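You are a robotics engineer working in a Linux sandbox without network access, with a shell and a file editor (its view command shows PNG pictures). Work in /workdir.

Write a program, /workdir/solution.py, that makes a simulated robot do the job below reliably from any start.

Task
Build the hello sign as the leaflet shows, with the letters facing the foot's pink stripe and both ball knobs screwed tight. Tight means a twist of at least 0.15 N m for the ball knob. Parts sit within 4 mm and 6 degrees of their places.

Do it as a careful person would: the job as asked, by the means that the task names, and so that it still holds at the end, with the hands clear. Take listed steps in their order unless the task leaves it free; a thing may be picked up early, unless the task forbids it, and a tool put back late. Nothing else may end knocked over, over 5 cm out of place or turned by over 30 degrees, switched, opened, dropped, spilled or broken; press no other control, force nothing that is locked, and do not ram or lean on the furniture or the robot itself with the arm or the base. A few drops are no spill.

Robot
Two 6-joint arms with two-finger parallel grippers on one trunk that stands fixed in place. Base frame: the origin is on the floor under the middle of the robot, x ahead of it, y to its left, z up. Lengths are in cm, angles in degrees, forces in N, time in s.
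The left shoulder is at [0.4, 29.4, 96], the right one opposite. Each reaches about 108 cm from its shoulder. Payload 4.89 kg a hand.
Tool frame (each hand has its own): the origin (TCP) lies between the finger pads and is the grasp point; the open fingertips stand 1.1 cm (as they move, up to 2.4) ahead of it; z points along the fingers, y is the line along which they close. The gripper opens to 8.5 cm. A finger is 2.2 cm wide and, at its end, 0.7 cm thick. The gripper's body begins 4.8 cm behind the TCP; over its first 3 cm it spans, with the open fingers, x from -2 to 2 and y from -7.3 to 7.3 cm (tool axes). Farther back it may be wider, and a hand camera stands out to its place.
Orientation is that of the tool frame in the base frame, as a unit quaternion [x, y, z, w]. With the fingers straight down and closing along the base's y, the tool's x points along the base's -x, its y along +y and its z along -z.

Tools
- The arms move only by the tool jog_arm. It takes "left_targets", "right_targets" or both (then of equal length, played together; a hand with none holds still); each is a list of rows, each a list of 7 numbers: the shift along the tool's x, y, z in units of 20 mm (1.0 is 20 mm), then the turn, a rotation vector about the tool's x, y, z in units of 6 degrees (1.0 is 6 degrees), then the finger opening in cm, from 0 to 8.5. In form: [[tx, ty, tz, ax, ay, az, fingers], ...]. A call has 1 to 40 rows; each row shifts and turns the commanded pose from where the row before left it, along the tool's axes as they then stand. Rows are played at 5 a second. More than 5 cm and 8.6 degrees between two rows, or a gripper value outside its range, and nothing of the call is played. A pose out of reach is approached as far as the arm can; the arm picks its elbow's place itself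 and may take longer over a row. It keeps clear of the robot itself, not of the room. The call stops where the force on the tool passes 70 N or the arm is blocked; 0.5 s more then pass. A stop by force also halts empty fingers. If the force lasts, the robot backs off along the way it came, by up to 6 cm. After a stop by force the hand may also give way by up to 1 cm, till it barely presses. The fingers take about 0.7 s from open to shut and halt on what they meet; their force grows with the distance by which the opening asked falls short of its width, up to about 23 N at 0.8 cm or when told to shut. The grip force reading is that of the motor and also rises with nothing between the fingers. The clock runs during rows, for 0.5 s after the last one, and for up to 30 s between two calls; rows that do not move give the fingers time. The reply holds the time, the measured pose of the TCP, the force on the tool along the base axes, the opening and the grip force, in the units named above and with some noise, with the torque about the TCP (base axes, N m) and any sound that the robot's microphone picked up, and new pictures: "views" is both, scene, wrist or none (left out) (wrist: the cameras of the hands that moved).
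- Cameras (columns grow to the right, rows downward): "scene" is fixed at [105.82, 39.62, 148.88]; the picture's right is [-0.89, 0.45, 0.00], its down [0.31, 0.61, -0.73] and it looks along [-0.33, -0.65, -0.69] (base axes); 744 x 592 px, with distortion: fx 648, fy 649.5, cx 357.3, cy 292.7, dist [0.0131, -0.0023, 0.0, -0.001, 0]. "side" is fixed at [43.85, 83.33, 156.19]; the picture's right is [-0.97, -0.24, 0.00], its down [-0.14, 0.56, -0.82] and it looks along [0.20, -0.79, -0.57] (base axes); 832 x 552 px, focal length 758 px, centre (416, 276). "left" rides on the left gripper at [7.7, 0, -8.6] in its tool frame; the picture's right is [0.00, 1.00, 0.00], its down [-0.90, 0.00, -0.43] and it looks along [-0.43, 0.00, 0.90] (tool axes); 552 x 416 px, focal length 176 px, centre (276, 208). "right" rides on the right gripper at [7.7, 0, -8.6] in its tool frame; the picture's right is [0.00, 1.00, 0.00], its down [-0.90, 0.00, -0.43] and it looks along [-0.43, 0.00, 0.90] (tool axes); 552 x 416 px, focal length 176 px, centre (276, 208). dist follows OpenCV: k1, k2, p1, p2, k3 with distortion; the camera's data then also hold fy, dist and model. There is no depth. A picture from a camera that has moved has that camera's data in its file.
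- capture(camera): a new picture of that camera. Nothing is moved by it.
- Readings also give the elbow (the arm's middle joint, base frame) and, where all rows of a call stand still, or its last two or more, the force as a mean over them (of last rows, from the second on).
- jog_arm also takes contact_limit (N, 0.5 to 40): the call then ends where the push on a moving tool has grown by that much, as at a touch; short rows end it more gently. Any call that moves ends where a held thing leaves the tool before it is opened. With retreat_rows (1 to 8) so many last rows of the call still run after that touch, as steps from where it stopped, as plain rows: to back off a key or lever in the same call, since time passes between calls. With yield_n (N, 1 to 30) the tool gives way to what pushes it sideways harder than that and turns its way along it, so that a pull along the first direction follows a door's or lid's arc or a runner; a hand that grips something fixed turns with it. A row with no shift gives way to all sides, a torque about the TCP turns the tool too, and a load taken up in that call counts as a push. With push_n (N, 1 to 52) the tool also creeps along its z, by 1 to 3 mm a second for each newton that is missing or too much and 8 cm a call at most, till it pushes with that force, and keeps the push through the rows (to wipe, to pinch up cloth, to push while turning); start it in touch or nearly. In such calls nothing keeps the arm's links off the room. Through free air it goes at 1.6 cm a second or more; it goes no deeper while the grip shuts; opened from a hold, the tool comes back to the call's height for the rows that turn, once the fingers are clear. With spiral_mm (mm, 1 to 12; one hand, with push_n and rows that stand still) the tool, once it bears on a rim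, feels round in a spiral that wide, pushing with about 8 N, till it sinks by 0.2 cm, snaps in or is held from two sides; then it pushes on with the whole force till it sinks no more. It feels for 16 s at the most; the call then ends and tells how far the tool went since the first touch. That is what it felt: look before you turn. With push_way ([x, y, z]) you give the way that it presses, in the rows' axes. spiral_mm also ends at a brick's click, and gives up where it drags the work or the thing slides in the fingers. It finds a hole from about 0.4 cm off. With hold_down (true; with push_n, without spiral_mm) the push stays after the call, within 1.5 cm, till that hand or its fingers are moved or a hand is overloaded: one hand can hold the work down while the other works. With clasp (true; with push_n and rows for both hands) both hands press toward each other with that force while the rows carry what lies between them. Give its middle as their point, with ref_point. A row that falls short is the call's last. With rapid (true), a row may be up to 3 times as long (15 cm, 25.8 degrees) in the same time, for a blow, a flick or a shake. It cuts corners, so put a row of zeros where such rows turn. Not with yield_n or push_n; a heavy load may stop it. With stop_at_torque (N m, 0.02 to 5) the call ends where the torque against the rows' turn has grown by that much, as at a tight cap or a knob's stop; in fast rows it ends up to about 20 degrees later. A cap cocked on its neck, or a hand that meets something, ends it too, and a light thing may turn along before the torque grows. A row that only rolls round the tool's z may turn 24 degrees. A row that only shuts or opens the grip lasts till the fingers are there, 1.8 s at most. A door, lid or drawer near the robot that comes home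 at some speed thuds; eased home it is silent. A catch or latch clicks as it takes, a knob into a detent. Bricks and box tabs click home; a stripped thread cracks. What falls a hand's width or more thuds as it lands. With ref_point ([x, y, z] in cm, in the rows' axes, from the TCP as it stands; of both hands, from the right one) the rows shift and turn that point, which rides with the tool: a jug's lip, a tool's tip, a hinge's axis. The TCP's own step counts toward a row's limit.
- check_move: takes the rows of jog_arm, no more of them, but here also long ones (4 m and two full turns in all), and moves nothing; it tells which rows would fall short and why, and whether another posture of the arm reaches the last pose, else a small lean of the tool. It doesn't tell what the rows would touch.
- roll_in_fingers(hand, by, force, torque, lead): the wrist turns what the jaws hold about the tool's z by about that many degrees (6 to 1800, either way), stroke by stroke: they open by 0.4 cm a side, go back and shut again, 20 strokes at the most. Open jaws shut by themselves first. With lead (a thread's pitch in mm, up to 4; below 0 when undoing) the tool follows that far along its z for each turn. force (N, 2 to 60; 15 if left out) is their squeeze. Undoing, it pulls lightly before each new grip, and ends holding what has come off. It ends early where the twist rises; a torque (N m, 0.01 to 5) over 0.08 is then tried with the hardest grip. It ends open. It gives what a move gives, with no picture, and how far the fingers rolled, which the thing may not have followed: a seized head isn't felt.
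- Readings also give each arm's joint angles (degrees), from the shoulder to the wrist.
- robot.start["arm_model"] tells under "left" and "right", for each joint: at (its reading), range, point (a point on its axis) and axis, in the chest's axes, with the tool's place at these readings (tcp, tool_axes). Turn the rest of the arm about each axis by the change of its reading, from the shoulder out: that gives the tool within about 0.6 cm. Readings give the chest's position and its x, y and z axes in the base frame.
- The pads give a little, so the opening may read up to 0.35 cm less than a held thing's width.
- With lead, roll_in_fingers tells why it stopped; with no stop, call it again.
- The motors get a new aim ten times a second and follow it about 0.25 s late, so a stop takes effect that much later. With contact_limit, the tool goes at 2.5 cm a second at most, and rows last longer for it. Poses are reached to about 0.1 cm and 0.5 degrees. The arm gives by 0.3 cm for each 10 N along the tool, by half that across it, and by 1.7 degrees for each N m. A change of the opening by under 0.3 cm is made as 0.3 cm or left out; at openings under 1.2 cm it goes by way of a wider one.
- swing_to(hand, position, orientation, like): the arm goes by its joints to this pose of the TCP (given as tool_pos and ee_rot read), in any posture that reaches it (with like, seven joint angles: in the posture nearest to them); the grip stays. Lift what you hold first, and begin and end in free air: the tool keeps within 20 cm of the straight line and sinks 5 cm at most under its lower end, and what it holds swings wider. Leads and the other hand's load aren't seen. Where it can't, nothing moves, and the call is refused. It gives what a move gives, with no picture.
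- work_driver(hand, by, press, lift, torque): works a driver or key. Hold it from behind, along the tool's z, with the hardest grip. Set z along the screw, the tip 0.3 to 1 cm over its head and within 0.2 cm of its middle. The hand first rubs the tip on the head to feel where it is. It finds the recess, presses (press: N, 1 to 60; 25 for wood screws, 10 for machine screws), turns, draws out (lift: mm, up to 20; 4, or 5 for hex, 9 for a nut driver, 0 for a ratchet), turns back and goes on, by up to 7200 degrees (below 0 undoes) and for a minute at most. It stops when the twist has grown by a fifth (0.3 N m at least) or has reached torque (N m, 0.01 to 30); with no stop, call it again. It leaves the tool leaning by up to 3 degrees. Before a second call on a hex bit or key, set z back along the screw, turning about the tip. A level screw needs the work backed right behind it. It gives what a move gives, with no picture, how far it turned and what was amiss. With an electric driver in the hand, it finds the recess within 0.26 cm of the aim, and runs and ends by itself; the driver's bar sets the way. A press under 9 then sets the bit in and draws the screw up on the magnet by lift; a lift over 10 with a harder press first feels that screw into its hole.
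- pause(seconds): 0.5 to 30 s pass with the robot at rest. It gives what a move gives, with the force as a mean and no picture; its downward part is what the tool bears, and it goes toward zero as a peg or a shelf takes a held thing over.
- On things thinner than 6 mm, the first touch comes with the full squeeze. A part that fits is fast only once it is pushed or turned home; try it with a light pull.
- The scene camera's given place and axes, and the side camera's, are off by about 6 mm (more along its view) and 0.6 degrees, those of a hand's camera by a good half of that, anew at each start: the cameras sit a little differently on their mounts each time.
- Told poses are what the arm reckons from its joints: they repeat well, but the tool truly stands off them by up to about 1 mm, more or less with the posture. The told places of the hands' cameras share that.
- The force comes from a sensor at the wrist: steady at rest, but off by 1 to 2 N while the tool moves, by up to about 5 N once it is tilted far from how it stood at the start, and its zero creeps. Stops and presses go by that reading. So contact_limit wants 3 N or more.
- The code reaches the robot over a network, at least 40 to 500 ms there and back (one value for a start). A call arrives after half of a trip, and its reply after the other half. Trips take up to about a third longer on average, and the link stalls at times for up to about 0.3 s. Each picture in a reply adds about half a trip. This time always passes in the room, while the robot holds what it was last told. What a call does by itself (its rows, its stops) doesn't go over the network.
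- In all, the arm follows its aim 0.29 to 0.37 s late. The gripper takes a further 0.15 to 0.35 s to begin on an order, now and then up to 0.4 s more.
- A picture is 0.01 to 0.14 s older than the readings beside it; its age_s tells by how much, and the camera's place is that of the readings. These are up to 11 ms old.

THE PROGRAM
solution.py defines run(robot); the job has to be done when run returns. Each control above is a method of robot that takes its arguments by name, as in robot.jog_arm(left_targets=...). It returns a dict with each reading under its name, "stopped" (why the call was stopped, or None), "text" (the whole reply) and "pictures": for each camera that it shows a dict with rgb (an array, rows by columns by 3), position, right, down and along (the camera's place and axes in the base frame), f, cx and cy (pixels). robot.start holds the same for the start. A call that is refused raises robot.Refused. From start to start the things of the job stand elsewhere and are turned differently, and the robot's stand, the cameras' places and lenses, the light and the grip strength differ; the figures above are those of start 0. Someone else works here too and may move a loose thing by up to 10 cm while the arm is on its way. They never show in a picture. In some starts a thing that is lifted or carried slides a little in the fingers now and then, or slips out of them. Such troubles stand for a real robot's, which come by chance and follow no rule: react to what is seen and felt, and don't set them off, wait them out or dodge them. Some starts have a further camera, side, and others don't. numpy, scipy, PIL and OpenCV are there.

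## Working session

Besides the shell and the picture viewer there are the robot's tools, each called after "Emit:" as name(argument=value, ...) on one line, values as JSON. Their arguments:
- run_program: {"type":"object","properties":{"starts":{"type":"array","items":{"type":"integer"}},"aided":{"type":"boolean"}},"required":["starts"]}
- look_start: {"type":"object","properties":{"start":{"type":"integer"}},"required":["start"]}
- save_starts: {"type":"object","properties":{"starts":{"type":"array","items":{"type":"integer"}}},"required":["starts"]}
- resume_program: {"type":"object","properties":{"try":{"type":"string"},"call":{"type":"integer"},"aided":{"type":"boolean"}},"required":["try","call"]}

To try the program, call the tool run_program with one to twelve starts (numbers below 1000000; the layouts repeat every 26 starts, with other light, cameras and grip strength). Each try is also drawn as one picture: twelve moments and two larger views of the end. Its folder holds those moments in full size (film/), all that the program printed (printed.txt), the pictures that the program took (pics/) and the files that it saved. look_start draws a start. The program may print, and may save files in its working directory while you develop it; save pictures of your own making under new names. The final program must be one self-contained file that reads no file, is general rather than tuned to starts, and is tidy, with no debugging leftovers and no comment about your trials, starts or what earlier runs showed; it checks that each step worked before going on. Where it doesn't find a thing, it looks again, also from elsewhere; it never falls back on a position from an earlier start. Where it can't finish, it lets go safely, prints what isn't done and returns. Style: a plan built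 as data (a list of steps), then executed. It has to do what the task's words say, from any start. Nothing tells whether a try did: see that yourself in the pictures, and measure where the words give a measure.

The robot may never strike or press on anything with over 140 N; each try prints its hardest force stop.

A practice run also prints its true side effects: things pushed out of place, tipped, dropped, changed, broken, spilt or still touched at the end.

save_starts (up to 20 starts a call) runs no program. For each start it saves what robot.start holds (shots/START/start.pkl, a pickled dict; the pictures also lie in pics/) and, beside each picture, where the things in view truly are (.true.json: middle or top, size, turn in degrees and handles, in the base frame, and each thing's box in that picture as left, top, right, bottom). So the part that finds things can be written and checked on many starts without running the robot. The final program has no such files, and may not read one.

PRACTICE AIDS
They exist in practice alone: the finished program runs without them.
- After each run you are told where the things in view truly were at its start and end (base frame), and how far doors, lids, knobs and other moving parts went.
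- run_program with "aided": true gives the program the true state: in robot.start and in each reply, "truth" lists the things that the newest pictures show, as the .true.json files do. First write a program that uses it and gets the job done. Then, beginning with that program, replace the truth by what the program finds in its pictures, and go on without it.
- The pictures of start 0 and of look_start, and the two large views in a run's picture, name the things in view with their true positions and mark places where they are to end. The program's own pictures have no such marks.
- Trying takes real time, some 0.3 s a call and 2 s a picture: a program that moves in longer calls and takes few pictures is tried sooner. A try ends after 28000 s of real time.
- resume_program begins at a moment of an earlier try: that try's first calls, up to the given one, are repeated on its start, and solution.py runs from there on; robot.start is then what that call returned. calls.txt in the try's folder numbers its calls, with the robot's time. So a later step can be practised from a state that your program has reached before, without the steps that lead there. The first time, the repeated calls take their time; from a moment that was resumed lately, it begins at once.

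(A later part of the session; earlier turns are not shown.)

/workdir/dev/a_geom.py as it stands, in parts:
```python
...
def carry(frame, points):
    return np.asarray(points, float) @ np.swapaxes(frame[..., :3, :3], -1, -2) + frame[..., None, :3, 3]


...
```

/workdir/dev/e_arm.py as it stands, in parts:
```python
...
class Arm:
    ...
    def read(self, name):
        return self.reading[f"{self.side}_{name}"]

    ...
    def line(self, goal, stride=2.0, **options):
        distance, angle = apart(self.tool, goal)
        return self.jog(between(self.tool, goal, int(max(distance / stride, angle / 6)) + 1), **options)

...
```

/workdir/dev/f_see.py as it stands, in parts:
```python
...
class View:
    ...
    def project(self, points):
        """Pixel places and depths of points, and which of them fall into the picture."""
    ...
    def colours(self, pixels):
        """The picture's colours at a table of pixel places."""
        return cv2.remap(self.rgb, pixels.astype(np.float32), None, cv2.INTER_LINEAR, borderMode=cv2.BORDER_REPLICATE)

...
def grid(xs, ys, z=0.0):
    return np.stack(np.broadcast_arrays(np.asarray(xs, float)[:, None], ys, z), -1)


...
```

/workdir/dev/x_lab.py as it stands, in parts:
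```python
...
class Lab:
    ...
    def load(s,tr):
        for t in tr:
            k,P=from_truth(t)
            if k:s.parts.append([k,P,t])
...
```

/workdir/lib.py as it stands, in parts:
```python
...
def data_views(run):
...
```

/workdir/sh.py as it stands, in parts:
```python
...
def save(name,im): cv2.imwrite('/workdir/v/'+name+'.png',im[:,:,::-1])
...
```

```bash
cd /workdir && cat dev/e_arm.py dev/f_see.py
```

```text
# ---------------------------------------------------------------- driving an arm

class Trouble(Exception):
    """Something did not go as it should have."""


class Arm:
    """One arm of the robot. Every move is reckoned from the pose that was last read."""

    def __init__(self, robot, side):
        self.robot, self.side = robot, side
        self.linkage = Linkage(side, robot.start)
        self.reading = robot.start
        self.opening = min(self.gap, WIDEST)

    def read(self, name):
        return self.reading[f"{self.side}_{name}"]

    @property
    def tool(self):
        return pose(self.read("tool_pos"), Rotation.from_quat(self.read("ee_rot")).as_matrix())

    @property
    def joints(self):
        return np.delete(self.read("joint angles"), 2)

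    @property
    def gap(self):
        return self.read("finger_gap")

    @property
    def force(self):
        return np.array(self.reading.get(f"{self.side}_mean force", self.read("contact_force")))

    def jog(self, poses, **options):
        """Goes through the poses, and tells why it stopped early, if it did."""
        steps = [twist_between(a, b) for a, b in zip([self.tool, *poses], poses)]
        rows = [[*map(float, step[:3] / 2), *map(float, np.degrees(step[3:]) / 6), float(self.opening)]
                for step in steps]
        for first in range(0, len(rows), 40):
            self.reading = self.robot.jog_arm(**{f"{self.side}_targets": rows[first:first + 40]}, views="none", **options)
            if self.reading["stopped"]:
                break
        return self.reading["stopped"]

    def line(self, goal, stride=2.0, **options):
        distance, angle = apart(self.tool, goal)
        return self.jog(between(self.tool, goal, int(max(distance / stride, angle / 6)) + 1), **options)

    def stay(self, rows=3, **options):
        return self.jog([self.tool] * rows, **options)

    def settle(self, goal):
        """Takes out what is left between the tool and its goal."""
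        for _ in range(3):
            distance, angle = apart(self.tool, goal)
            if distance < 0.06 and angle < 0.3:
                break
            self.line(goal)

    def follow(self, postures):
        """Goes along straight ways between postures, slowing at each of them."""
        for a, b in zip(postures, postures[1:]):
            fine = self.linkage.tool(np.linspace(a, b, 201))
            pace = np.array([apart(p, q) for p, q in zip(fine, fine[1:])]) / (3.0, 6.5)
            covered = np.r_[0, np.cumsum(pace.max(1))]
            count = int(covered[-1]) + 2
            share = np.linspace(0, 1, count + 2)[1:]
            eased = 0.7 * share + 0.3 * share * share * (3 - 2 * share)
            along = np.interp(eased * covered[-1], covered, np.linspace(0, 1, 201))
            way = self.linkage.tool(a + along[:, None] * (b - a))
            stopped = self.jog(way)
            if stopped or apart(self.tool, way[-1])[0] > 1.5:
                raise Trouble(f"the arm did not get through ({stopped})")

    def grip(self, opening):
        self.opening = opening
        self.stay()


# ---------------------------------------------------------------- seeing

HUE_TABLE = np.array(list(HUES.values()), np.float32)
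BRIGHT, DARK = COLOURS.index("bright"), COLOURS.index("dark")
ON_TABLE = (2, 2, 0.002, 0.02, 0.02, 15)      # how far a pose may be off: three shifts, three turns
ANY_WAY = (2, 2, 1, 8, 8, 15)


@dataclass(eq=False)
class Thing:
    kind: Kind
    pose: np.ndarray = None

    @property
    def boxes(self):
        return self.kind.boxes.at(self.pose)

    @property
    def middle(self):
        return carry(self.pose, [self.kind.middle])[0]


@dataclass(eq=False)
class Camera:
    """How far a camera may be off its told pose, and how far it was found to be."""
    spread: tuple
    error: np.ndarray = field(default_factory=lambda: np.zeros(6))


def tone(rgb):
    """Pixel values on a scale on which a change of light is a shift."""
    return np.log((rgb + 10) / (295 - rgb))


def hue(rgb):
    return -np.diff(tone(rgb), axis=-1)


class View:
    """A picture, its camera's geometry, and the robot's parts that stood in it."""

    def __init__(self, picture, camera, robot_boxes):
        self.camera = camera
        self.robot_boxes = robot_boxes.only(robot_boxes.distances(np.array(picture["position"])) > 0.5)
        self.rgb = cv2.GaussianBlur(picture["rgb"].astype(np.float32), (0, 0), 0.5)
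        axes = np.stack([picture[name] for name in ("right", "down", "along")], 1)
        self.told = pose(picture["position"], Rotation.from_matrix(axes).as_matrix())
        self.focal = np.array([picture["f"], picture.get("fy", picture["f"])])
        self.centre = np.array([picture["cx"], picture["cy"]]) - 0.5
        self.distortion = picture.get("dist", np.zeros(5))
        self.table_hue = np.array([0.4, 0.46], np.float32)

    @property
    def frame(self):
        return twisted(self.told, self.camera.error)

    def project(self, points):
        """Pixel places and depths of points, and which of them fall into the picture."""
        local = carry(inverse(self.frame), points)
        depth = local[..., 2]
        x, y = np.moveaxis(local[..., :2] / np.maximum(depth, 1e-3)[..., None], -1, 0)
        k1, k2, p1, p2, k3 = self.distortion
        r = x * x + y * y
        gain = 1 + r * (k1 + r * (k2 + r * k3))
        pixels = self.centre + self.focal * np.stack([x * gain + 2 * p1 * x * y + p2 * (r + 2 * x * x),
                                                      y * gain + 2 * p2 * x * y + p1 * (r + 2 * y * y)], -1)
        inside = (pixels > 3).all(-1) & (pixels < np.array(self.rgb.shape[1::-1]) - 4).all(-1) & (r < 6) & (depth > 2)
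        return pixels, depth, inside

    def shows(self, points, blinds):
        """Which points are in the picture with neither the robot nor one of the blinds before them."""
        shown = self.project(points)[2]
        if shown.any():
            eye, wanted = self.frame[:3, 3], points[shown]
            boxes = Boxes.joined([self.robot_boxes, blinds])
            middle, spread = wanted.mean(0), np.linalg.norm(np.ptp(wanted, axis=0))
            way = eye + np.linspace(0, 1, 12)[:, None] * (middle - eye)
            near = boxes.distances(way).min(0) < spread + np.linalg.norm(middle - eye) / 20
            shown[shown] = ~boxes.only(near).hide(eye, wanted)
        return shown

    def colours(self, pixels):
        """The picture's colours at a table of pixel places."""
        return cv2.remap(self.rgb, pixels.astype(np.float32), None, cv2.INTER_LINEAR, borderMode=cv2.BORDER_REPLICATE)

    def balance(self, points, blinds):
        """Takes the table's hue from points of its top."""
        pixels = self.project(points[self.shows(points, blinds)])[0]
        if len(pixels) > 30:
            rgb = self.colours(pixels[None])[0]
            hues, usable = hue(rgb), (rgb[:, 0] > 45) & (rgb[:, 0] < 250)
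            for width in (0.25, 0.12, 0.08, 0.08):
                weights = usable * np.exp(-((hues - self.table_hue) ** 2).sum(1) / (2 * width ** 2))
                self.table_hue = np.float32((weights @ hues + self.table_hue) / (weights.sum() + 1))

    def evidence(self, rgb, colours):
        """How much a table of pixels speaks for the colour given for each of its rows."""
        colours = np.broadcast_to(colours, rgb.shape[:1])[:, None]
        direction, spread, least, most = np.moveaxis(HUE_TABLE[np.minimum(colours, len(HUES) - 1)], -1, 0)
        a, b = np.moveaxis(hue(rgb) - self.table_hue, -1, 0)
        strength, off = np.hypot(a, b), (np.degrees(np.arctan2(b, a)) - direction + 180) % 360 - 180
        own = (np.clip(0.5 + (strength - least) / np.abs(least) * 1.4, 0, 1) * np.clip(0.5 + 2 * (1 - strength / most), 0, 1)
               * np.clip((rgb.max(-1) - 12) / 16, 0, 1) / (1 + np.square(np.square(off / spread))))
        light = 2 * tone(rgb).mean(-1)
        return np.where(colours == BRIGHT, light, np.where(colours == DARK, -light, own))


class Outline:
    """Samples along what a view should show of a thing's outlines."""

    def __init__(self, thing, view, blinds):
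        look, frame = thing.kind.look, view.frame
        eye = carry(inverse(thing.pose), frame[None, :3, 3])[0]
        rim = look.outline(eye)
        rim = rim[view.shows(carry(thing.pose, look.points[rim]), blinds)]
        patches, rays = look.patches[rim], look.points[rim] - eye
        across = np.cross(rays, look.steps[rim])
        inward = np.einsum("ni,ni->n", look.middles[patches] - eye, unit(across))
        outward = unit(across) * -np.sign(inward)[:, None] @ thing.pose[:3, :3].T
        flat = outward @ frame[:3, :2]
        self.view, self.colours, self.patches = view, look.colours[patches], patches
        self.points = carry(thing.pose, look.points[rim])
        self.pixels, depths, _ = view.project(self.points)
        self.normals = unit(flat)
        self.gains = outward * (view.focal[0] / depths / np.linalg.norm(flat, axis=1))[:, None]
        lengths = np.linalg.norm(across, axis=1) * view.focal[0] / depths / np.linalg.norm(rays, axis=1)
        self.halves = np.abs(inward) * np.linalg.norm(self.gains, axis=1)
        self.weights = np.minimum(lengths / 3, 1) * np.clip(self.halves - 0.6, 0, 1)

    def profiles(self, offsets):
        rgb = self.view.colours(self.pixels[:, None] + offsets[..., None] * self.normals[:, None])
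        return rgb, self.view.evidence(rgb, self.colours)

    def matches(self):
        """How well each sample parts its patch's colour from another one, from -1 to 1."""
        if not len(self.points):
            return np.zeros(0)
        evidence = self.profiles(np.clip(self.halves, 1, 2)[:, None] * (-1, 1))[1]
        return np.clip(evidence[:, 0] - evidence[:, 1], -1, 1)

    def edges(self, reach):
        """How far out from each sample its edge lies in the picture (pixels), and how plain that edge is."""
        stride = max(0.5, reach / 8)
        offsets = stride * np.arange(-int(reach / stride) - 4, int(reach / stride) + 5)
        rgb, evidence = self.profiles(offsets)
        slope = np.linalg.norm(rgb[:, 2:] - rgb[:, :-2], axis=-1)
        spans = np.lib.stride_tricks.sliding_window_view(evidence, 3, 1).mean(-1)
        step = np.clip(spans[:, :-6] - spans[:, 6:], 0, 1)
        before, slope, after, offsets = slope[:, 2:-4], slope[:, 3:-3], slope[:, 4:-2], offsets[4:-4]
        contrast = slope / (slope + 0.08 * rgb[:, 4:-4].mean(-1) + 4)
        plain = step * contrast * ((slope >= before) & (slope > after))
        best = np.arange(len(plain)), (plain / (1 + (offsets / reach) ** 2)).argmax(1)
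        bend = np.maximum(2 * slope[best] - before[best] - after[best], 1e-6)
        return offsets[best[1]] + stride * np.clip((after[best] - before[best]) / bend / 2, -0.5, 0.5), plain[best]


def in_radians(spread):
    return np.r_[spread[:3], np.radians(spread[3:])]


def fit(things, views, blinds, spread, reaches=(6, 4, 2.5, 2), axes=None, cameras=()):
    """Moves things, and corrects cameras, till the outlines lie on the views' edges.

    `blinds` gives what may hide a thing. `spread` tells how far each may be off, along `axes` (a pose) if given, else
    along the base's axes at its middle.
    """
    anchors = [pose(thing.middle) if axes is None else axes for thing in things]
    held = [inverse(anchor) @ thing.pose for anchor, thing in zip(anchors, things)]
    state = np.array([np.zeros(6)] * len(things) + [camera.error for camera in cameras])
    stiffness = np.concatenate([in_radians(spread)] * len(things) + [in_radians(c.spread) for c in cameras]) ** -2.0

    def moments(frame, outline):
        gains = outline.gains @ frame[:3, :3]
        return np.hstack([gains, np.cross(carry(inverse(frame), outline.points), gains)])

    for reach in reaches:
        rows, offsets, weights = [np.zeros((0, state.size))], [[]], [[]]
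        for number, thing in enumerate(things):
            before = blinds(thing)
            for outline in (Outline(thing, view, before) for view in views):
                if len(outline.points):
                    slopes = np.zeros((len(outline.points), *state.shape))
                    slopes[:, number] = moments(anchors[number] @ pose(state[number, :3]), outline)
                    if outline.view.camera in cameras:
                        slopes[:, len(things) + cameras.index(outline.view.camera)] = -moments(outline.view.frame, outline)
                    offset, plain = outline.edges(reach)
                    rows.append(slopes.reshape(len(slopes), -1))
                    offsets.append(offset)
                    weights.append(plain * outline.weights)
        rows, offsets, weights = map(np.concatenate, (rows, offsets, weights))
        step = np.zeros(state.size)
        for width in reach * np.array([1, 0.5, 0.3, 0.25]):
            trusted = rows.T * weights / (1 + ((offsets - rows @ step) / width) ** 2) ** 2
            step = np.linalg.solve(trusted @ rows + np.diag(stiffness), trusted @ offsets - stiffness * state.ravel())
        state += step.reshape(state.shape)
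        for thing, anchor, hold, twist in zip(things, anchors, held, state):
            thing.pose = twisted(anchor, twist) @ hold
        for camera, error in zip(cameras, state[len(things):]):
            camera.error = error.copy()


def agreement(thing, views, blinds):
    """Per patch, how much of a thing's outlines the views should show, and how much of that they bear out."""
    totals = np.zeros((2, len(thing.kind.look.colours)))
    for view in views:
        outline = Outline(thing, view, blinds)
        np.add.at(totals[0], outline.patches, outline.weights)
        np.add.at(totals[1], outline.patches, outline.weights * outline.matches())
    return totals


# ---------------------------------------------------------------- finding things

NOTHING = Boxes.spanning()


def grid(xs, ys, z=0.0):
    return np.stack(np.broadcast_arrays(np.asarray(xs, float)[:, None], ys, z), -1)


def sample(views, points, colour, blinds):
    """For each view, the evidence for a colour at a table of points; NaN where it does not show them."""
    return np.array([np.where(view.shows(points, blinds), view.evidence(view.colours(view.project(points)[0]), colour),
                              np.nan) for view in views])


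def rises(light, least, most):
    """Summed over the views, by how much each row of their samples is brighter just after it than just before."""
    light = np.pad(light, ((0, 0), (2, 2), (0, 0)), constant_values=np.nan)
    rise = np.minimum(light[:, 3:-1], light[:, 4:]) - np.maximum(light[:, :-4], light[:, 1:-3])
    return np.nan_to_num(np.clip(rise, 0, most) - least).sum(0)


def find_table(views):
    """The table's near right corner. Its top is brighter than what lies beyond its front edge and its end."""
    span = np.arange(-130.0, 131)
    light = sample(views, grid(span, span, TABLE_TOP), BRIGHT, NOTHING).astype(np.float32)
    out, along = np.arange(25.0, 90), np.arange(-110.0, 110)
    lines = []
    for angle in range(-70, 71):
        cells = np.float32(carry(turn(Z, angle), grid(out, along))[..., 1::-1] - span[0])
        turned = np.array([cv2.remap(one, cells, None, cv2.INTER_NEAREST, borderValue=np.nan) for one in light])
        runs = np.cumsum(rises(turned, 0.5, 1.5)[:, ::-1], 1)
        gains = (runs - np.minimum.accumulate(runs, 1))[:, ::-1]
        row = gains.max(1).argmax()
        lines.append((gains.max(), angle, out[row], gains[row]))
    _, angle, front, gains = max(lines)
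    edge = shift(z=TABLE_TOP) @ turn(Z, angle) @ shift(x=front)
    for view in views:
        view.balance(carry(edge, grid(np.arange(2.0, 36), along[gains.argmax()] + np.arange(5.0, 70))), NOTHING)
    return Thing(TABLE, to_table_end(edge, along, views, 0.4 * gains))


def to_table_end(edge, ends, views, bonus=0.0):
    """Slides a pose along the table's front edge to where the table ends."""
    points = carry(edge, grid(np.arange(1.0, 45), ends).swapaxes(0, 1))
    rise = sum(rises(sample(views, points, colour, NOTHING), 0.03, 0.5) for colour in (BRIGHT, TABLE.look.colour))
    return edge @ shift(y=ends[(rise.sum(1) + bonus).argmax()])


def guesses(kind, views, table, blinds, area, count=3, cell=0.5):
    """Poses in which a kind of thing best covers its colour, as the views agree on it; the likeliest first."""
    xs, ys = np.arange(*area[:2], cell), np.arange(*area[2:], cell)
    span = cell * np.arange(-1, 1.001, 1 / int(np.abs(kind.boxes.corners()).max() / cell + 5))
    span *= len(span) // 2
    found = []
    for lie in kind.lies:
        middle = Thing(kind, lie).middle
        evidence = sample(views, carry(table, grid(xs, ys, middle[2])), kind.look.colour, blinds)
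        level = np.float32(np.nansum(evidence, 0) / (np.isfinite(evidence).sum(0) + 0.7))
        turned = turn(Z, np.arange(0, 360 if kind in TULIPS else 180, 6))
        turned = turned @ shift(-middle[0], -middle[1]) @ lie
        scores = []
        for frame in turned:
            away = kind.boxes.at(frame).distances(grid(span, span, middle[2])).min(-1)
            inside, ring = away < 0.05, (away > 0.4) & (away < 1.4)
            kernel = np.float32(inside / inside.sum() - 0.7 * ring / ring.sum())
            scores.append(cv2.filter2D(level, -1, kernel, borderType=cv2.BORDER_CONSTANT))
        best, which = np.max(scores, 0), np.argmax(scores, 0)
        for _ in range(count):
            i, j = np.unravel_index(best.argmax(), best.shape)
            found.append((best[i, j], table @ shift(xs[i], ys[j]) @ turned[which[i, j]]))
            best[np.hypot(xs[:, None] - xs[i], ys - ys[j]) < 3] = -1
    found.sort(key=lambda pair: -pair[0])
    return [frame for score, frame in found if score > max(0.55 * found[0][0], 0.08)]


def merit(thing, views, blinds):
    expected, borne = agreement(thing, views, blinds).sum(1)
    return borne - 0.35 * expected


def likeness(thing, views, blinds):
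    """How much of a thing's outlines the views should show, and which share of that they bear out."""
    expected, borne = agreement(thing, views, blinds).sum(1)
    return expected, borne / (expected + 1)


def find_leaflet(views, table):
    """The leaflet on its stand, at the back of the table's end."""
    tries = [Thing(LEAFLET, table @ shift(x, 27)) for x in (36, 39, 42, 45)]
    for leaflet in tries:
        fit([leaflet], views, lambda _: NOTHING, (5, 0.1, 0.002, 0.02, 0.02, 8), (16, 10, 6, 4))
        ys = np.arange(-36.0, 36.1, 0.5)
        board = np.insert(grid(ys, np.arange(0.5, 20))[..., :2], 0, 0, -1)
        white = sample(views, carry(leaflet.pose @ BOARD, board), LEAFLET.look.colour, NOTHING)
        white = np.nansum(white, (0, 2)) / (np.isfinite(white).sum((0, 2)) + 1)
        window = np.r_[[-1] * 4, [1] * 4, [0.05] * 77, [1] * 4, [-1] * 4]
        leaflet.pose = leaflet.pose @ shift(y=ys[np.convolve(white, window, "valid").argmax() + len(window) // 2])
        fit([leaflet], views, lambda _: NOTHING, ON_TABLE, (8, 5, 3))
    return max(tries, key=lambda leaflet: merit(leaflet, views, NOTHING))


def sharpest(views, thing, blinds, count=6):
    """The views that show most of a thing."""
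    return sorted(views, key=lambda view: -Outline(thing, view, blinds).weights.sum())[:count]


def differ(kind, a, b):
    return min(apart(a @ like, b)[1] for like in kind.alike) > 45


def find(kind, views, table, blinds, area=(-3, 60, -3, 83)):
    """The thing of a kind that the views bear out best, or None; and by how much its turn leads any other."""
    def fitted(frame, spread, reaches):
        thing = Thing(kind, frame)
        fit([thing], near, lambda _: blinds, spread, reaches)
        return thing

    def turned(thing):
        twins = [Thing(kind, thing.pose @ twin) for twin in kind.twins]
        return sorted(((merit(twin, near, blinds), twin) for twin in twins), key=lambda pair: -pair[0])

    frames, found = guesses(kind, views, table, blinds, area), []
    while frames:
        spot = Thing(kind, frames[0])
        here = [np.linalg.norm((Thing(kind, frame).middle - spot.middle)[:2]) < 2.5 for frame in frames]
        near, ranked = sharpest(views, spot, blinds), []
        for frame in itertools.compress(frames, here):
            likeliest = turned(fitted(frame, ON_TABLE, (8, 5, 3)))[0][1]
            ranked += turned(fitted(likeliest.pose, ON_TABLE, (3, 2)))
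        frames = [frame for frame, taken in zip(frames, here) if not taken]
        best, thing = max(ranked, key=lambda pair: pair[0])
        if len(kind.lies) > 1:
            leaning = turned(fitted(thing.pose, ANY_WAY, (8, 5, 4, 3, 2)))
            if leaning[0][0] > best + 0.25 * abs(best) + 0.12 * likeness(thing, near, blinds)[0]:
                ranked, (best, thing) = leaning, leaning[0]
        lead = best - max((score for score, other in ranked if differ(kind, thing.pose, other.pose)), default=0)
        found.append((likeness(thing, views, blinds)[1], thing, lead))
        if found[-1][0] > 0.7:
            break
    share, thing, lead = max(found, key=lambda entry: entry[0], default=(0, None, 0))
    return (thing, lead) if share > 0.25 else (None, 0)
```

```bash
cd /workdir; cat lib.py t9.py par.sh mk.sh sh.py tr.py; cat dev/x_lab.py dev/x_truth.py
```

```text
import sh,glob,sys,json,pickle,time
for f in ('a_geom','b_arm','c_kit','d_plan','e_arm','f_see'): exec(compile(open(f'/workdir/dev/{f}.py').read(),f,'exec'))
np.set_printoptions(precision=2,suppress=True,linewidth=190)
def draw(view,things,blinds,f=2,box=None):
    im=sh.up(np.uint8(255*(view.rgb/255)**.7),f).copy()
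    for t in things:
        o=Outline(t,view,blinds(t));m=o.matches()
        for p,w,k in zip(o.pixels,o.weights,m):
            if w>.02:cv2.circle(im,tuple(int(x) for x in ((p+.5)*f-.5)*16),8,(0,255,0) if k>.3 else (255,0,0),-1,cv2.LINE_AA,4)
    if box is not None:
        c=(view.project(box[0][None])[0][0]*f).astype(int);r=box[1]*f;im=cv2.copyMakeBorder(im,2000,2000,2000,2000,0)[2000+c[1]-r:2000+c[1]+r,2000+c[0]-r:2000+c[0]+r]
    return im
def start_views(i):
    st=pickle.load(open(f'/workdir/shots/{i}/start.pkl','rb')) if isinstance(i,int) else i
    rb=Boxes.joined([Linkage(h,st).boxes(np.delete(st[h+'_joint angles'],2),8.5) for h in('left','right')])
    return [View(p,Camera((.4,.4,.5,.4,.4,.4) if c in('left','right') else (.6,.6,1,.6,.6,.6)),rb) for c,p in st['pictures'].items() if c!='side']
def data_views(run):
    S=sh.load(run);st=pickle.load(open(f'/workdir/runs/{run}/start.pkl','rb'));tr={}
    for s in S:
        for t in s['r']['truth']:tr[(t['name'],tuple(t['centre']))]=t
    h=S[1]['cam'];o='left' if h=='right' else 'right';L=Linkage(h,st);q=np.delete(st[o+'_joint angles'],2)
    idle=Linkage(o,st).boxes([q[0],-30,115,85,90,q[5]],8.5);cams={h:Camera((.4,.4,.5,.4,.4,.4)),'scene':Camera((.6,.6,1,.6,.6,.6))};V=[]
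    for s in S:
        p=s['pic']
        if s['cam']==h:T=pose(p['position'],np.stack([p['right'],p['down'],p['along']],1))@inverse(CAMERA_IN_TOOL)
        else:T=L.tool(np.delete(st[h+'_joint angles'],2));T[2,3]=106
        V.append(View(p,cams[s['cam']],Boxes.joined([idle,L.boxes(L.solve(T)[0],8.5)])))
    return V,list(cams.values()),list(tr.values()),st
NAMES={'foot':'sign foot','post':'grooved post','rail':'top rail','knob':'ball knob','heart':'heart topper','tulip block':'tulip block','tile holder':'tile holder'}
def true_pose(t):
    n=t['name'];P=pose(t['centre'])@turn(Z,t['yaw']);tilt=t['tilt']
    return {'sign foot':lambda:P@shift(z=-2),'tulip block':lambda:P@shift(z=-1.6),'tile holder':lambda:P@shift(z=-1.15)@turn(Z,90),
      'grooved post':lambda:P@turn(X,90 if tilt>45 else 0)@shift(z=-12.35),'letter tile':lambda:P@turn(X,-90 if tilt>45 else 0)@shift(y=.1),'top rail':lambda:P,
      'heart topper':lambda:P@shift(z=-2.25),'wooden tulip':lambda:P@shift(z=-t['size'][2]/2),'ball knob':lambda:P@turn(Y,-tilt)@shift(z=.27)}[n]()
def error(th,tr):
    k=th.kind;n=NAMES.get(k.name,'letter tile' if 'letter' in k.name else 'wooden tulip')
    c=[Thing(k,true_pose(t)) for t in tr if t['name']==n]
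    if not c:return None
    b=min(c,key=lambda o:np.linalg.norm(o.middle-th.middle))
    return th.middle-b.middle,min(apart(th.pose@a,b.pose)[1] for a in k.alike)
exec(open('lib.py').read())
out={}
for n in map(int,sys.argv[1:]):
    V,cams,tr,st=data_views(f'010_start{n}');t0=time.time()
    T=find_table(start_views(st));p0=T.pose.copy()
    top=carry(T.pose,grid(np.arange(2.,38),np.arange(2.,80)))
    for v in V:v.balance(top,NOTHING)
    T.pose=to_table_end(T.pose,np.arange(-14,8,.5),V)
    Lf=find_leaflet(V,T.pose)
    F=find(FOOT,V,T.pose,Lf.boxes)[0]
    A=[T,Lf,F];bl=lambda t:Boxes.joined([a.boxes for a in A[1:] if a is not t])
    fit(A,V,bl,ON_TABLE,(8,6,4,3,2,2),cameras=cams)
    l=inverse(T.pose)@Lf.pose;E=[]
    print(n,'tab',T.pose[:2,3],'leaf',l[:2,3],round(heading(l[:,0]),1),np.array([likeness(a,V,bl(a))[1] for a in A]),round(time.time()-t0,1))
    for k in (RED_TULIP,PURPLE_TULIP,YELLOW_TULIP,HEART,BLOCK,HOLDER,TILE_H,TILE_E,TILE_L,TILE_L,TILE_O,POST,POST,RAIL,KNOB,KNOB):
        t0=time.time();th,lead=find(k,V,T.pose,bl(None))
        if th is None:print('   NONE',k.name);continue
        A.append(th);e=error(th,tr)
        if e:E.append(e[0])
        if len(sys.argv)<4 or e and (np.abs(e[0]).max()>.3 or e[1]>8):print('   ',k.name,e and e[0],e and round(e[1]),'like %.2f lead %.0f t %.1f'%(likeness(th,V,bl(th))[1],lead,time.time()-t0))
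    print('   median',np.median(E,0),'mad',np.median(np.abs(E-np.median(E,0)),0))
    out[n]=([(a.kind.name,a.pose) for a in A],[c.error for c in cams])
for n in out:pickle.dump(out[n],open(f"v/cal{n}.pkl","wb"))
sh.save('a',sh.grid([draw(v,A,bl,1.6)[:480] for v in (V[1],V[4],V[5],V[9])],2))
#!/bin/bash
# par.sh script args... : two halves in parallel
export OMP_NUM_THREADS=1 OPENBLAS_NUM_THREADS=1
s=$1;shift;a=("$@");n=$(( (${#a[@]}+1)/2 ))
python3 $s ${a[@]:0:$n} > v/o1.txt 2>&1 & python3 $s ${a[@]:$n} > v/o2.txt 2>&1; wait; cat v/o1.txt v/o2.txt
#!/bin/bash
cd /workdir/dev; cat "$@" > ../solution.py
import pickle,cv2,numpy as np,sys
def load(run): return pickle.load(open(f'/workdir/runs/{run}/shots.pkl','rb'))
def grid(ims,n):
    h=max(i.shape[0] for i in ims);w=max(i.shape[1] for i in ims)
    ims=[cv2.copyMakeBorder(i,0,h-i.shape[0],0,w-i.shape[1],0) for i in ims]
    while len(ims)%n: ims.append(ims[0]*0)
    return np.vstack([np.hstack(ims[i:i+n]) for i in range(0,len(ims),n)])
def up(im,f): return cv2.resize(im,None,fx=f,fy=f,interpolation=cv2.INTER_CUBIC)
def save(name,im): cv2.imwrite('/workdir/v/'+name+'.png',im[:,:,::-1])
from scipy.spatial.transform import Rotation as Ro
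def toolT(s,h):
    return None
def rect(pic,o,ex,ey,xr,yr,ppc=30,gridstep=1,gamma=.6):
    xs=np.arange(xr[0],xr[1],1/ppc);ys=np.arange(yr[0],yr[1],1/ppc)
    P=np.array(o,float)+xs[None,:,None]*np.array(ex,float)+ys[:,None,None]*np.array(ey,float)
    d=P-pic['position'];z=d@pic['along']
    u=d@pic['right']/z*pic['f']+pic['cx']-.5;v=d@pic['down']/z*pic.get('fy',pic['f'])+pic['cy']-.5
    im=cv2.remap(pic['rgb'],u.astype('f'),v.astype('f'),cv2.INTER_CUBIC)
    im=(255*(im/255.)**gamma).astype(np.uint8)
    if gridstep:
        ov=im.copy()
        for x in np.arange(np.ceil(xr[0]),xr[1],gridstep):
            c=int(round((x-xr[0])*ppc));cv2.line(ov,(c,0),(c,im.shape[0]),(0,255,255) if x else (0,255,0),1)
        for y in np.arange(np.ceil(yr[0]),yr[1],gridstep):
            c=int(round((y-yr[0])*ppc));cv2.line(ov,(0,c),(im.shape[1],c),(0,255,255) if y else (0,255,0),1)
        im=cv2.addWeighted(im,.7,ov,.3,0)
        for x in np.arange(np.ceil(xr[0]),xr[1],gridstep): cv2.putText(im,'%g'%x,(int((x-xr[0])*ppc)+1,10),0,.35,(0,0,255),1)
        for y in np.arange(np.ceil(yr[0]),yr[1],gridstep): cv2.putText(im,'%g'%y,(1,int((y-yr[0])*ppc)-1),0,.35,(0,0,255),1)
    return im
import json,glob
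def truth(i):
    out={}
    for f in glob.glob(f'shots/{i}/pics/*.true.json'):
        for t in json.load(open(f))['things']:
            out[(t['name'],tuple(t['centre']))]=t
    return sorted(out.values(),key=lambda t:t['name'])
ROOM=pose([60.3,-62.3,74])
def fixed_boxes():
    leaf=pose([101.2,-33.5,74])@turn(Z,-4)@turn(Y,30)
    return Boxes.joined([Boxes.spanning((0,70,0,200,-5,0),(-100,100,-22,-2,-74,120),(66,90,-10,200,0,120),(8,34,85,120,0,4),(38,60,73,110,0,25)).at(ROOM),
        Boxes.spanning((-.3,8,-21.5,21.5,0,30.5)).at(leaf),Boxes.spanning((-20,30,20,70,70,150))])
class Lab:
    def __init__(s,robot):
        robot=Logged(robot);s.robot=robot;s.arm=Arm(robot,'right');s.pl=Planner(s.arm.linkage);s.fixed=fixed_boxes();s.shots=[];s.paths=[]
        s.parts=[]
    def load(s,tr):
        for t in tr:
            k,P=from_truth(t)
            if k:s.parts.append([k,P,t])
    def of(s,name):return [p for p in s.parts if p[0].name==name]
    def obst(s,without=None):return Boxes.joined([s.fixed]+[p[0].boxes.at(p[1]) for p in s.parts if p is not without])
    def travel(s,T,without=None,load=None):
        q,ok=s.arm.linkage.solve(T);assert ok
        t=time.time();path=s.pl.path(s.arm.joints,q,max(s.arm.gap,0),s.obst(without),load)
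        s.paths.append((s.arm.joints,q,s.arm.gap,vars(s.obst(without)),load and vars(load),path,time.time()-t));pickle.dump(s.paths,open('paths.pkl','wb'))
        assert path is not None
        s.arm.follow(path);s.arm.settle(T)
    def cap(s,name,cam='right'):
        r=s.robot.capture(camera=cam);s.shots.append(dict(name=name,cam=cam,pic=r['pictures'][cam],r=dict(s.arm.reading,pictures=None,truth=r.get('truth'))));pickle.dump(s.shots,open('shots.pkl','wb'));return r
    def tell(s,tag,name,near):
        out=[t for c in ('scene','side') for t in s.robot.capture(camera=c)['truth'] if t['name']==name]
        t=min(out,key=lambda t:np.linalg.norm(np.array(t['centre'])-near),default=None)
        print('   ',tag,t and (t['centre'],t['yaw'],t['tilt'],t['foot_top_z']));return t
    def spots(s,p):
        k=p[0];ob=s.obst(p);ob=ob.only(slice(1,None))
        xy=np.array([(x,y,0) for x in np.arange(11,36,3.) for y in np.arange(15,80,3.)]);P=carry(ROOM,xy)
        d=ob.distances(P+Z*2).min(1);d=np.minimum(d,7)-np.maximum(np.linalg.norm((P-s.arm.linkage.base)[:,:2],axis=1)-82,0)*.5
        out=[]
        for i in np.argsort(-d)[:6]:
            for r in k.rests:
                for a in ([0] if k is KNOB and r[2,2]>.9 else range(0,360,30)):
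                    T=pose(P[i])@turn(Z,a)@r;b=k.boxes.at(T)
                    if clearance(b.frames[None],b.halves,ob,2)[0]>1.2 and b.corners()[:,0].min()>65:out.append(Stance(T))
        return out
    def say(s,tag):
        a=s.arm;print(tag,a.tool[:3,3],'F',a.force,'gap',a.gap,'t',a.reading['t'],(a.reading['stopped'] or '')[:20])
    def take(s,p,m,rise):
        k=p[0];G=k.grasps.tools[m.grasp];w=k.grasps.widths[m.grasp];T=m.source@G;a=s.arm
        a.grip(min(w+PLAY+m.wider,8.5));s.travel(T@shift(z=-RUN_IN));s.cap('pre')
        assert not a.line(T,contact_limit=8);a.settle(T);a.grip(0);s.say('took '+k.name);assert abs(a.gap-w)<.25
        a.line(shift(z=rise)@T);return G
    def move(s,p,goals,rise0=1.,extra=[]):
        while True:
            t=time.time();ms=s.pl.moves(p[0],Stance(p[1],rise0),goals,lambda:extra+s.spots(p),s.obst(p));m=ms[0]
            print(p[0].name,'moves',len(ms),'cost',m.cost,'last',m.last,'plan s',time.time()-t,'tool z',(m.source@p[0].grasps.tools[m.grasp])[:3,2],(m.target@p[0].grasps.tools[m.grasp])[:3,2])
            G=s.take(p,m,rise0);T=m.target@G;a=s.arm
            try:
                s.travel(shift(z=m.stance.rise)@T,p,p[0].boxes.at(inverse(G)));s.cap('above')
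            except Trouble as e:
                print('TROUBLE',e);assert 'left the tool' in str(e);a.stay(8);a.line(shift(z=6)@a.tool);others=[o for o in s.parts if o is not p]
                c=[from_truth(t) for t in all_truth(s.robot)+s.cap('lost')['truth'] if t['name']==p[2]['name']]
                p[1]=max((P for k,P in c),key=lambda P:min(apart(P,o[1])[0] for o in others));print(p[1]);rise0=1.;continue
            if m.last:p[1]=m.target;return T,p[0].grasps.widths[m.grasp]
            s.lower(T,p[0].grasps.widths[m.grasp]);p[1]=m.target;rise0=m.stance.rise
    def lower(s,T,w,limit=4,release=True):
        a=s.arm;a.line(shift(z=-.15)@T,.5,contact_limit=limit);s.say('lowered, short by %.2f'%(a.tool[2,3]-T[2,3]))
        assert a.tool[2,3]-T[2,3]<1
        if release:s.release(w)
    def release(s,w):
        a=s.arm;a.grip(min(w+PLAY,8.5));a.line(a.tool@shift(z=-RUN_IN))
def all_truth(robot):
    out={}
    for c in ('scene','side'):
        for t in robot.capture(camera=c)['truth']:out[(t['name'],tuple(t['centre']))]=t
    return list(out.values())
def scan(s,T0,ex,ey,offs,depth=.9,limit=3):
    a=s.arm;out=[]
    for dx,dy in offs:
        T=pose(dx*ex+dy*ey)@T0;a.line(T);a.settle(T)
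        a.line(shift(z=-depth)@T,.15,contact_limit=limit);d=T[2,3]-a.tool[2,3];out.append(d)
        a.line(shift(z=d)@a.tool)
    return np.array(out)
def hop(s,T,entry,ex,ey,offs,probe=.8,limit=3,name=''):
    a=s.arm
    for dx,dy in offs:
        A=pose(dx*ex+dy*ey+Z*(entry+.4))@T;a.line(A);a.settle(A)
        a.line(shift(z=-.4-probe)@A,.15,contact_limit=limit);d=A[2,3]-.4-a.tool[2,3];print('  hop',name,dx,dy,'in by %.2f'%d,a.force)
        if d>probe*.6:return pose(dx*ex+dy*ey)@T
        a.line(shift(z=d+.4)@a.tool)
    raise Trouble('no way in')
def setup(robot):
    s=Lab(robot);a=s.arm;a.opening=0 if a.read('grasp_force')>10 else a.gap
    import json
    tr=[{"name":"sign foot","centre":[81,-16.6,76],"yaw":12,"tilt":0},{"name":"tile holder","centre":[77.5,-4,75.1],"yaw":-90,"tilt":0},{"name":"tulip block","centre":[67.4,-44,75.6],"yaw":-82,"tilt":0},
     {"name":"top rail","centre":[86.7,-31.2,74.6],"yaw":79,"tilt":0},{"name":"heart topper","centre":[68.5,-52.1,78.3],"yaw":-82,"tilt":0},
     {"name":"grooved post","centre":[85,-15.8,86.95],"yaw":-168,"tilt":0},{"name":"grooved post","centre":[77.1,-17.4,86.95],"yaw":12,"tilt":0},
     {"name":"ball knob","centre":[75.7,-49.8,75.3],"yaw":100,"tilt":75},{"name":"ball knob","centre":[74.7,-42.3,75.3],"yaw":-10,"tilt":75}]
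    tr+=[{"name":"letter tile","centre":[x,y,75.9],"yaw":w,"tilt":0} for x,y,w in[(64.5,-18,99),(67.3,-27.7,105),(71.3,6.8,-150),(80.2,-28.1,-84),(74.1,12.6,170)]]
    tr+=[{"name":"wooden tulip","centre":c,"yaw":0,"tilt":0,"size":[0,0,l]} for c,l in[([66.3,-35.6,79.8],10.4),([67,-41.1,81.05],12.9),([67.9,-46.5,82.3],15.4)]]
    s.load(tr);return s,a,s.of('foot')[0][1]
CROSS=[(0,0),(0,.15),(0,-.15),(.15,0),(-.15,0),(0,.3),(0,-.3)]
def setup2(robot):
    s,a,F=setup(robot)
    for i,p in enumerate(s.of('tile')):p[1]=F@shift(z=5.9+3.8*i)
    s.of('rail')[0][1]=F@shift(z=23.7);return s,a,F


# ---------------------------------------------------------------- dev only
import pickle, time
np.set_printoptions(precision=2,suppress=True,linewidth=170)
TULIPS={15.4:tulip(15.4),12.9:tulip(12.9),10.4:tulip(10.4)}
def from_truth(t):
    n=t['name'];c=np.array(t['centre'],float);Y_=turn(Z,t['yaw']);P=pose(c)@Y_;tilt=t['tilt']
    if n=='sign foot':return FOOT,P@shift(z=-2)
    if n=='tulip block':return BLOCK,P@shift(z=-1.6)
    if n=="tile holder":return HOLDER,P@shift(z=-1.1)@turn(Z,90)
    if n=='grooved post':return POST,P@turn(X,90 if tilt>45 else 0)@shift(z=-12.35)
    if n=='letter tile':return TILE,P@turn(X,-90 if tilt>45 else 0)@shift(y=.1)
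    if n=='top rail':return RAIL,P
    if n=='heart topper':return HEART,P@shift(z=-2.25)
    if n=='wooden tulip':return TULIPS[t['size'][2]],P@shift(z=-t['size'][2]/2)
    if n=='ball knob':return KNOB,P@turn(Y,-tilt)@shift(z=.27)
    return None,None
class Logged:
    def __init__(s,robot):s._r=robot;s.start=robot.start;s.Refused=robot.Refused;s._n=0;s._f=open('log.txt','w')
    def __getattr__(s,name):
        def call(**kw):
            r=getattr(s._r,name)(**kw);s._n+=1
            h='left' if 'left_targets' in kw or kw.get('hand')=='left' else 'right'
            import traceback;who='<'.join(f.name for f in traceback.extract_stack()[-2:-7:-1])
            print(s._n,name,who,len(kw.get(h+'_targets',[])),{k:v for k,v in kw.items() if 'targets' not in k and k!='views'},r.get('t'),r.get(h+'_tool_pos'),r.get(h+'_contact_force'),r.get(h+'_finger_gap'),r.get('stopped'),[l for l in r['text'].split('\n') if 'sound' in l or 'hardest' in l],file=s._f,flush=True)
            return r
        return call
```

View /workdir/start0/pics/000_scene.png

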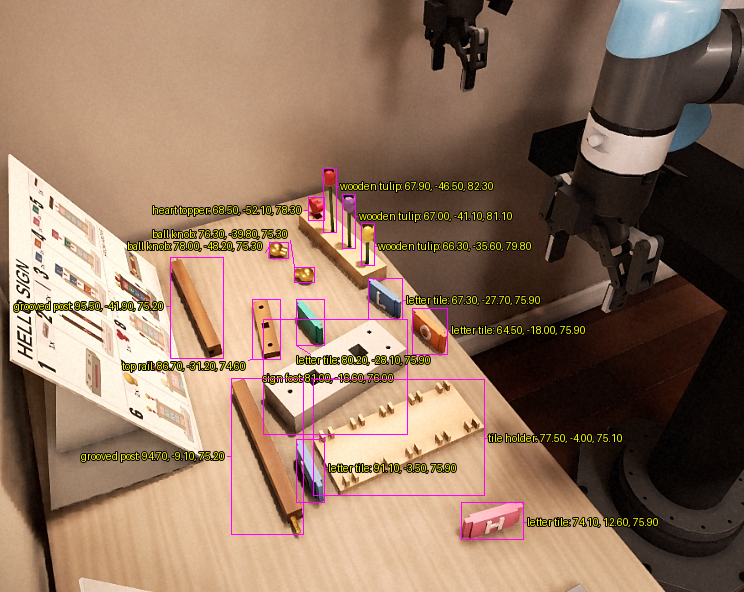

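View /workdir/start0/pics/000_side.png

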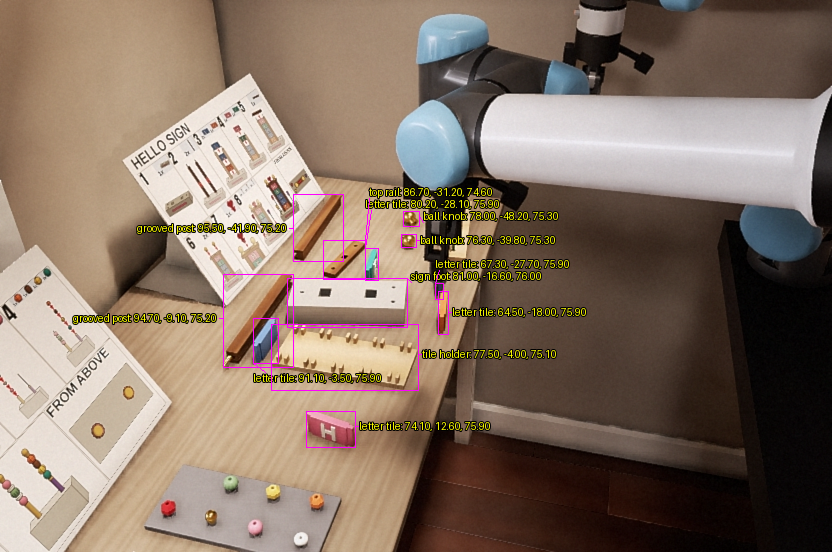

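```bash
cd /workdir && ls v/cal*.pkl && cat > t12.py <<'E'
exec(open('lib.py').read())
def rectv(v,P,o,ex,ey,xr,yr,ppc,step=5,gamma=.5):
    xs=np.arange(*xr,1/ppc);ys=np.arange(*yr,1/ppc)
    pts=np.array(o,float)+xs[None,:,None]*np.array(ex,float)+ys[:,None,None]*np.array(ey,float)
    px,_,ins=v.project(carry(P,pts));im=np.uint8(255*(v.colours(px)/255).clip(0,1)**gamma)*ins[...,None]
    im=np.ascontiguousarray(im.astype(np.uint8));ov=im.copy()
    for x in np.arange(np.ceil(xr[0]/step)*step,xr[1],step):
        c=int(round((x-xr[0])*ppc));cv2.line(ov,(c,0),(c,9999),(0,255,255),1);cv2.putText(im,'%g'%x,(c+1,10),0,.35,(255,255,0),1)
    for y in np.arange(np.ceil(yr[0]/step)*step,yr[1],step):
        c=int(round((y-yr[0])*ppc));cv2.line(ov,(0,c),(9999,c),(0,255,255),1);cv2.putText(im,'%g'%y,(1,c-1),0,.35,(255,255,0),1)
    return cv2.addWeighted(im,.8,ov,.2,0)
def calibrated(n):
    V,cams,tr,st=data_views(f'010_start{n}');A,E=pickle.load(open(f'v/cal{n}.pkl','rb'))
    for c,e in zip(cams,E):c.error=e
    return V,A[0][1],A,tr
if __name__=='__main__':
    ims=[]
    for n in (26,27,28,31):
        V,T,A,tr=calibrated(n)
        for k in (1,4):ims.append(rectv(V[k],T,(0,0,-74),X,Y,(-60,0),(-14,14),9))
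    sh.save('a',sh.grid(ims,2))
E
python3 t12.py
```

```text
v/cal.pkl
v/cal26.pkl
v/cal27.pkl
v/cal28.pkl
v/cal29.pkl
v/cal30.pkl
v/cal31.pkl
v/cal32.pkl
v/cal33.pkl
v/cal34.pkl
v/cal35.pkl
v/cal36.pkl
v/cal37.pkl
```

View /workdir/v/a.png

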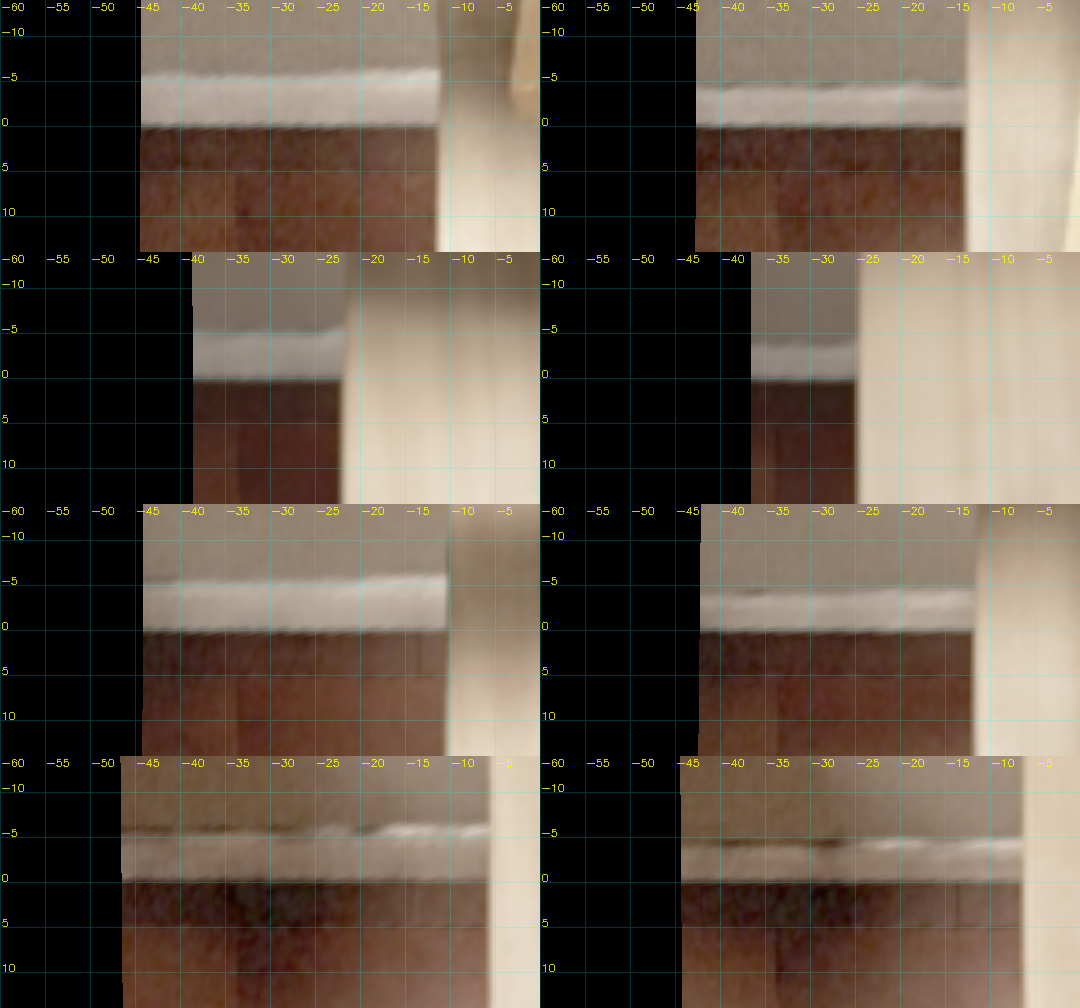

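```bash
cd /workdir && cat > t13.py <<'E'
exec(open('t12.py').read().split("if __name__")[0])
ims=[]
for n in (26,27,28,31,33,36):
    V,T,A,tr=calibrated(n)
    ims.append(rectv(V[7],T,(0,0,0),X,Y,(-5,80),(45,130),4.2,10))
sh.save('a',sh.grid(ims,3))
E
python3 t13.py; ls runs; ls runs/016_start0; grep -n -i "hardest" runs/016_start0/log.txt | grep -v "\[\]$" | cut -c1-330 | head
```

```text
003_start14
004_start0
005_start0
006_start0
007_start0
008_start0
010_start26
010_start27
010_start28
010_start29
010_start30
010_start31
010_start32
010_start33
010_start34
010_start35
010_start36
010_start37
011_start0
012_start0
013_start0
014_start0
015_start0
016_start0
017_start0
018_start0
019_start0
020_start0
021_start0
022_start0
023_start0
024_start0
025_start0
026_start0
calls.txt
film
film.png
paths.pkl
pics
printed.txt
shots.pkl
solution.pygrep: runs/016_start0/log.txt: No such file or directory
```

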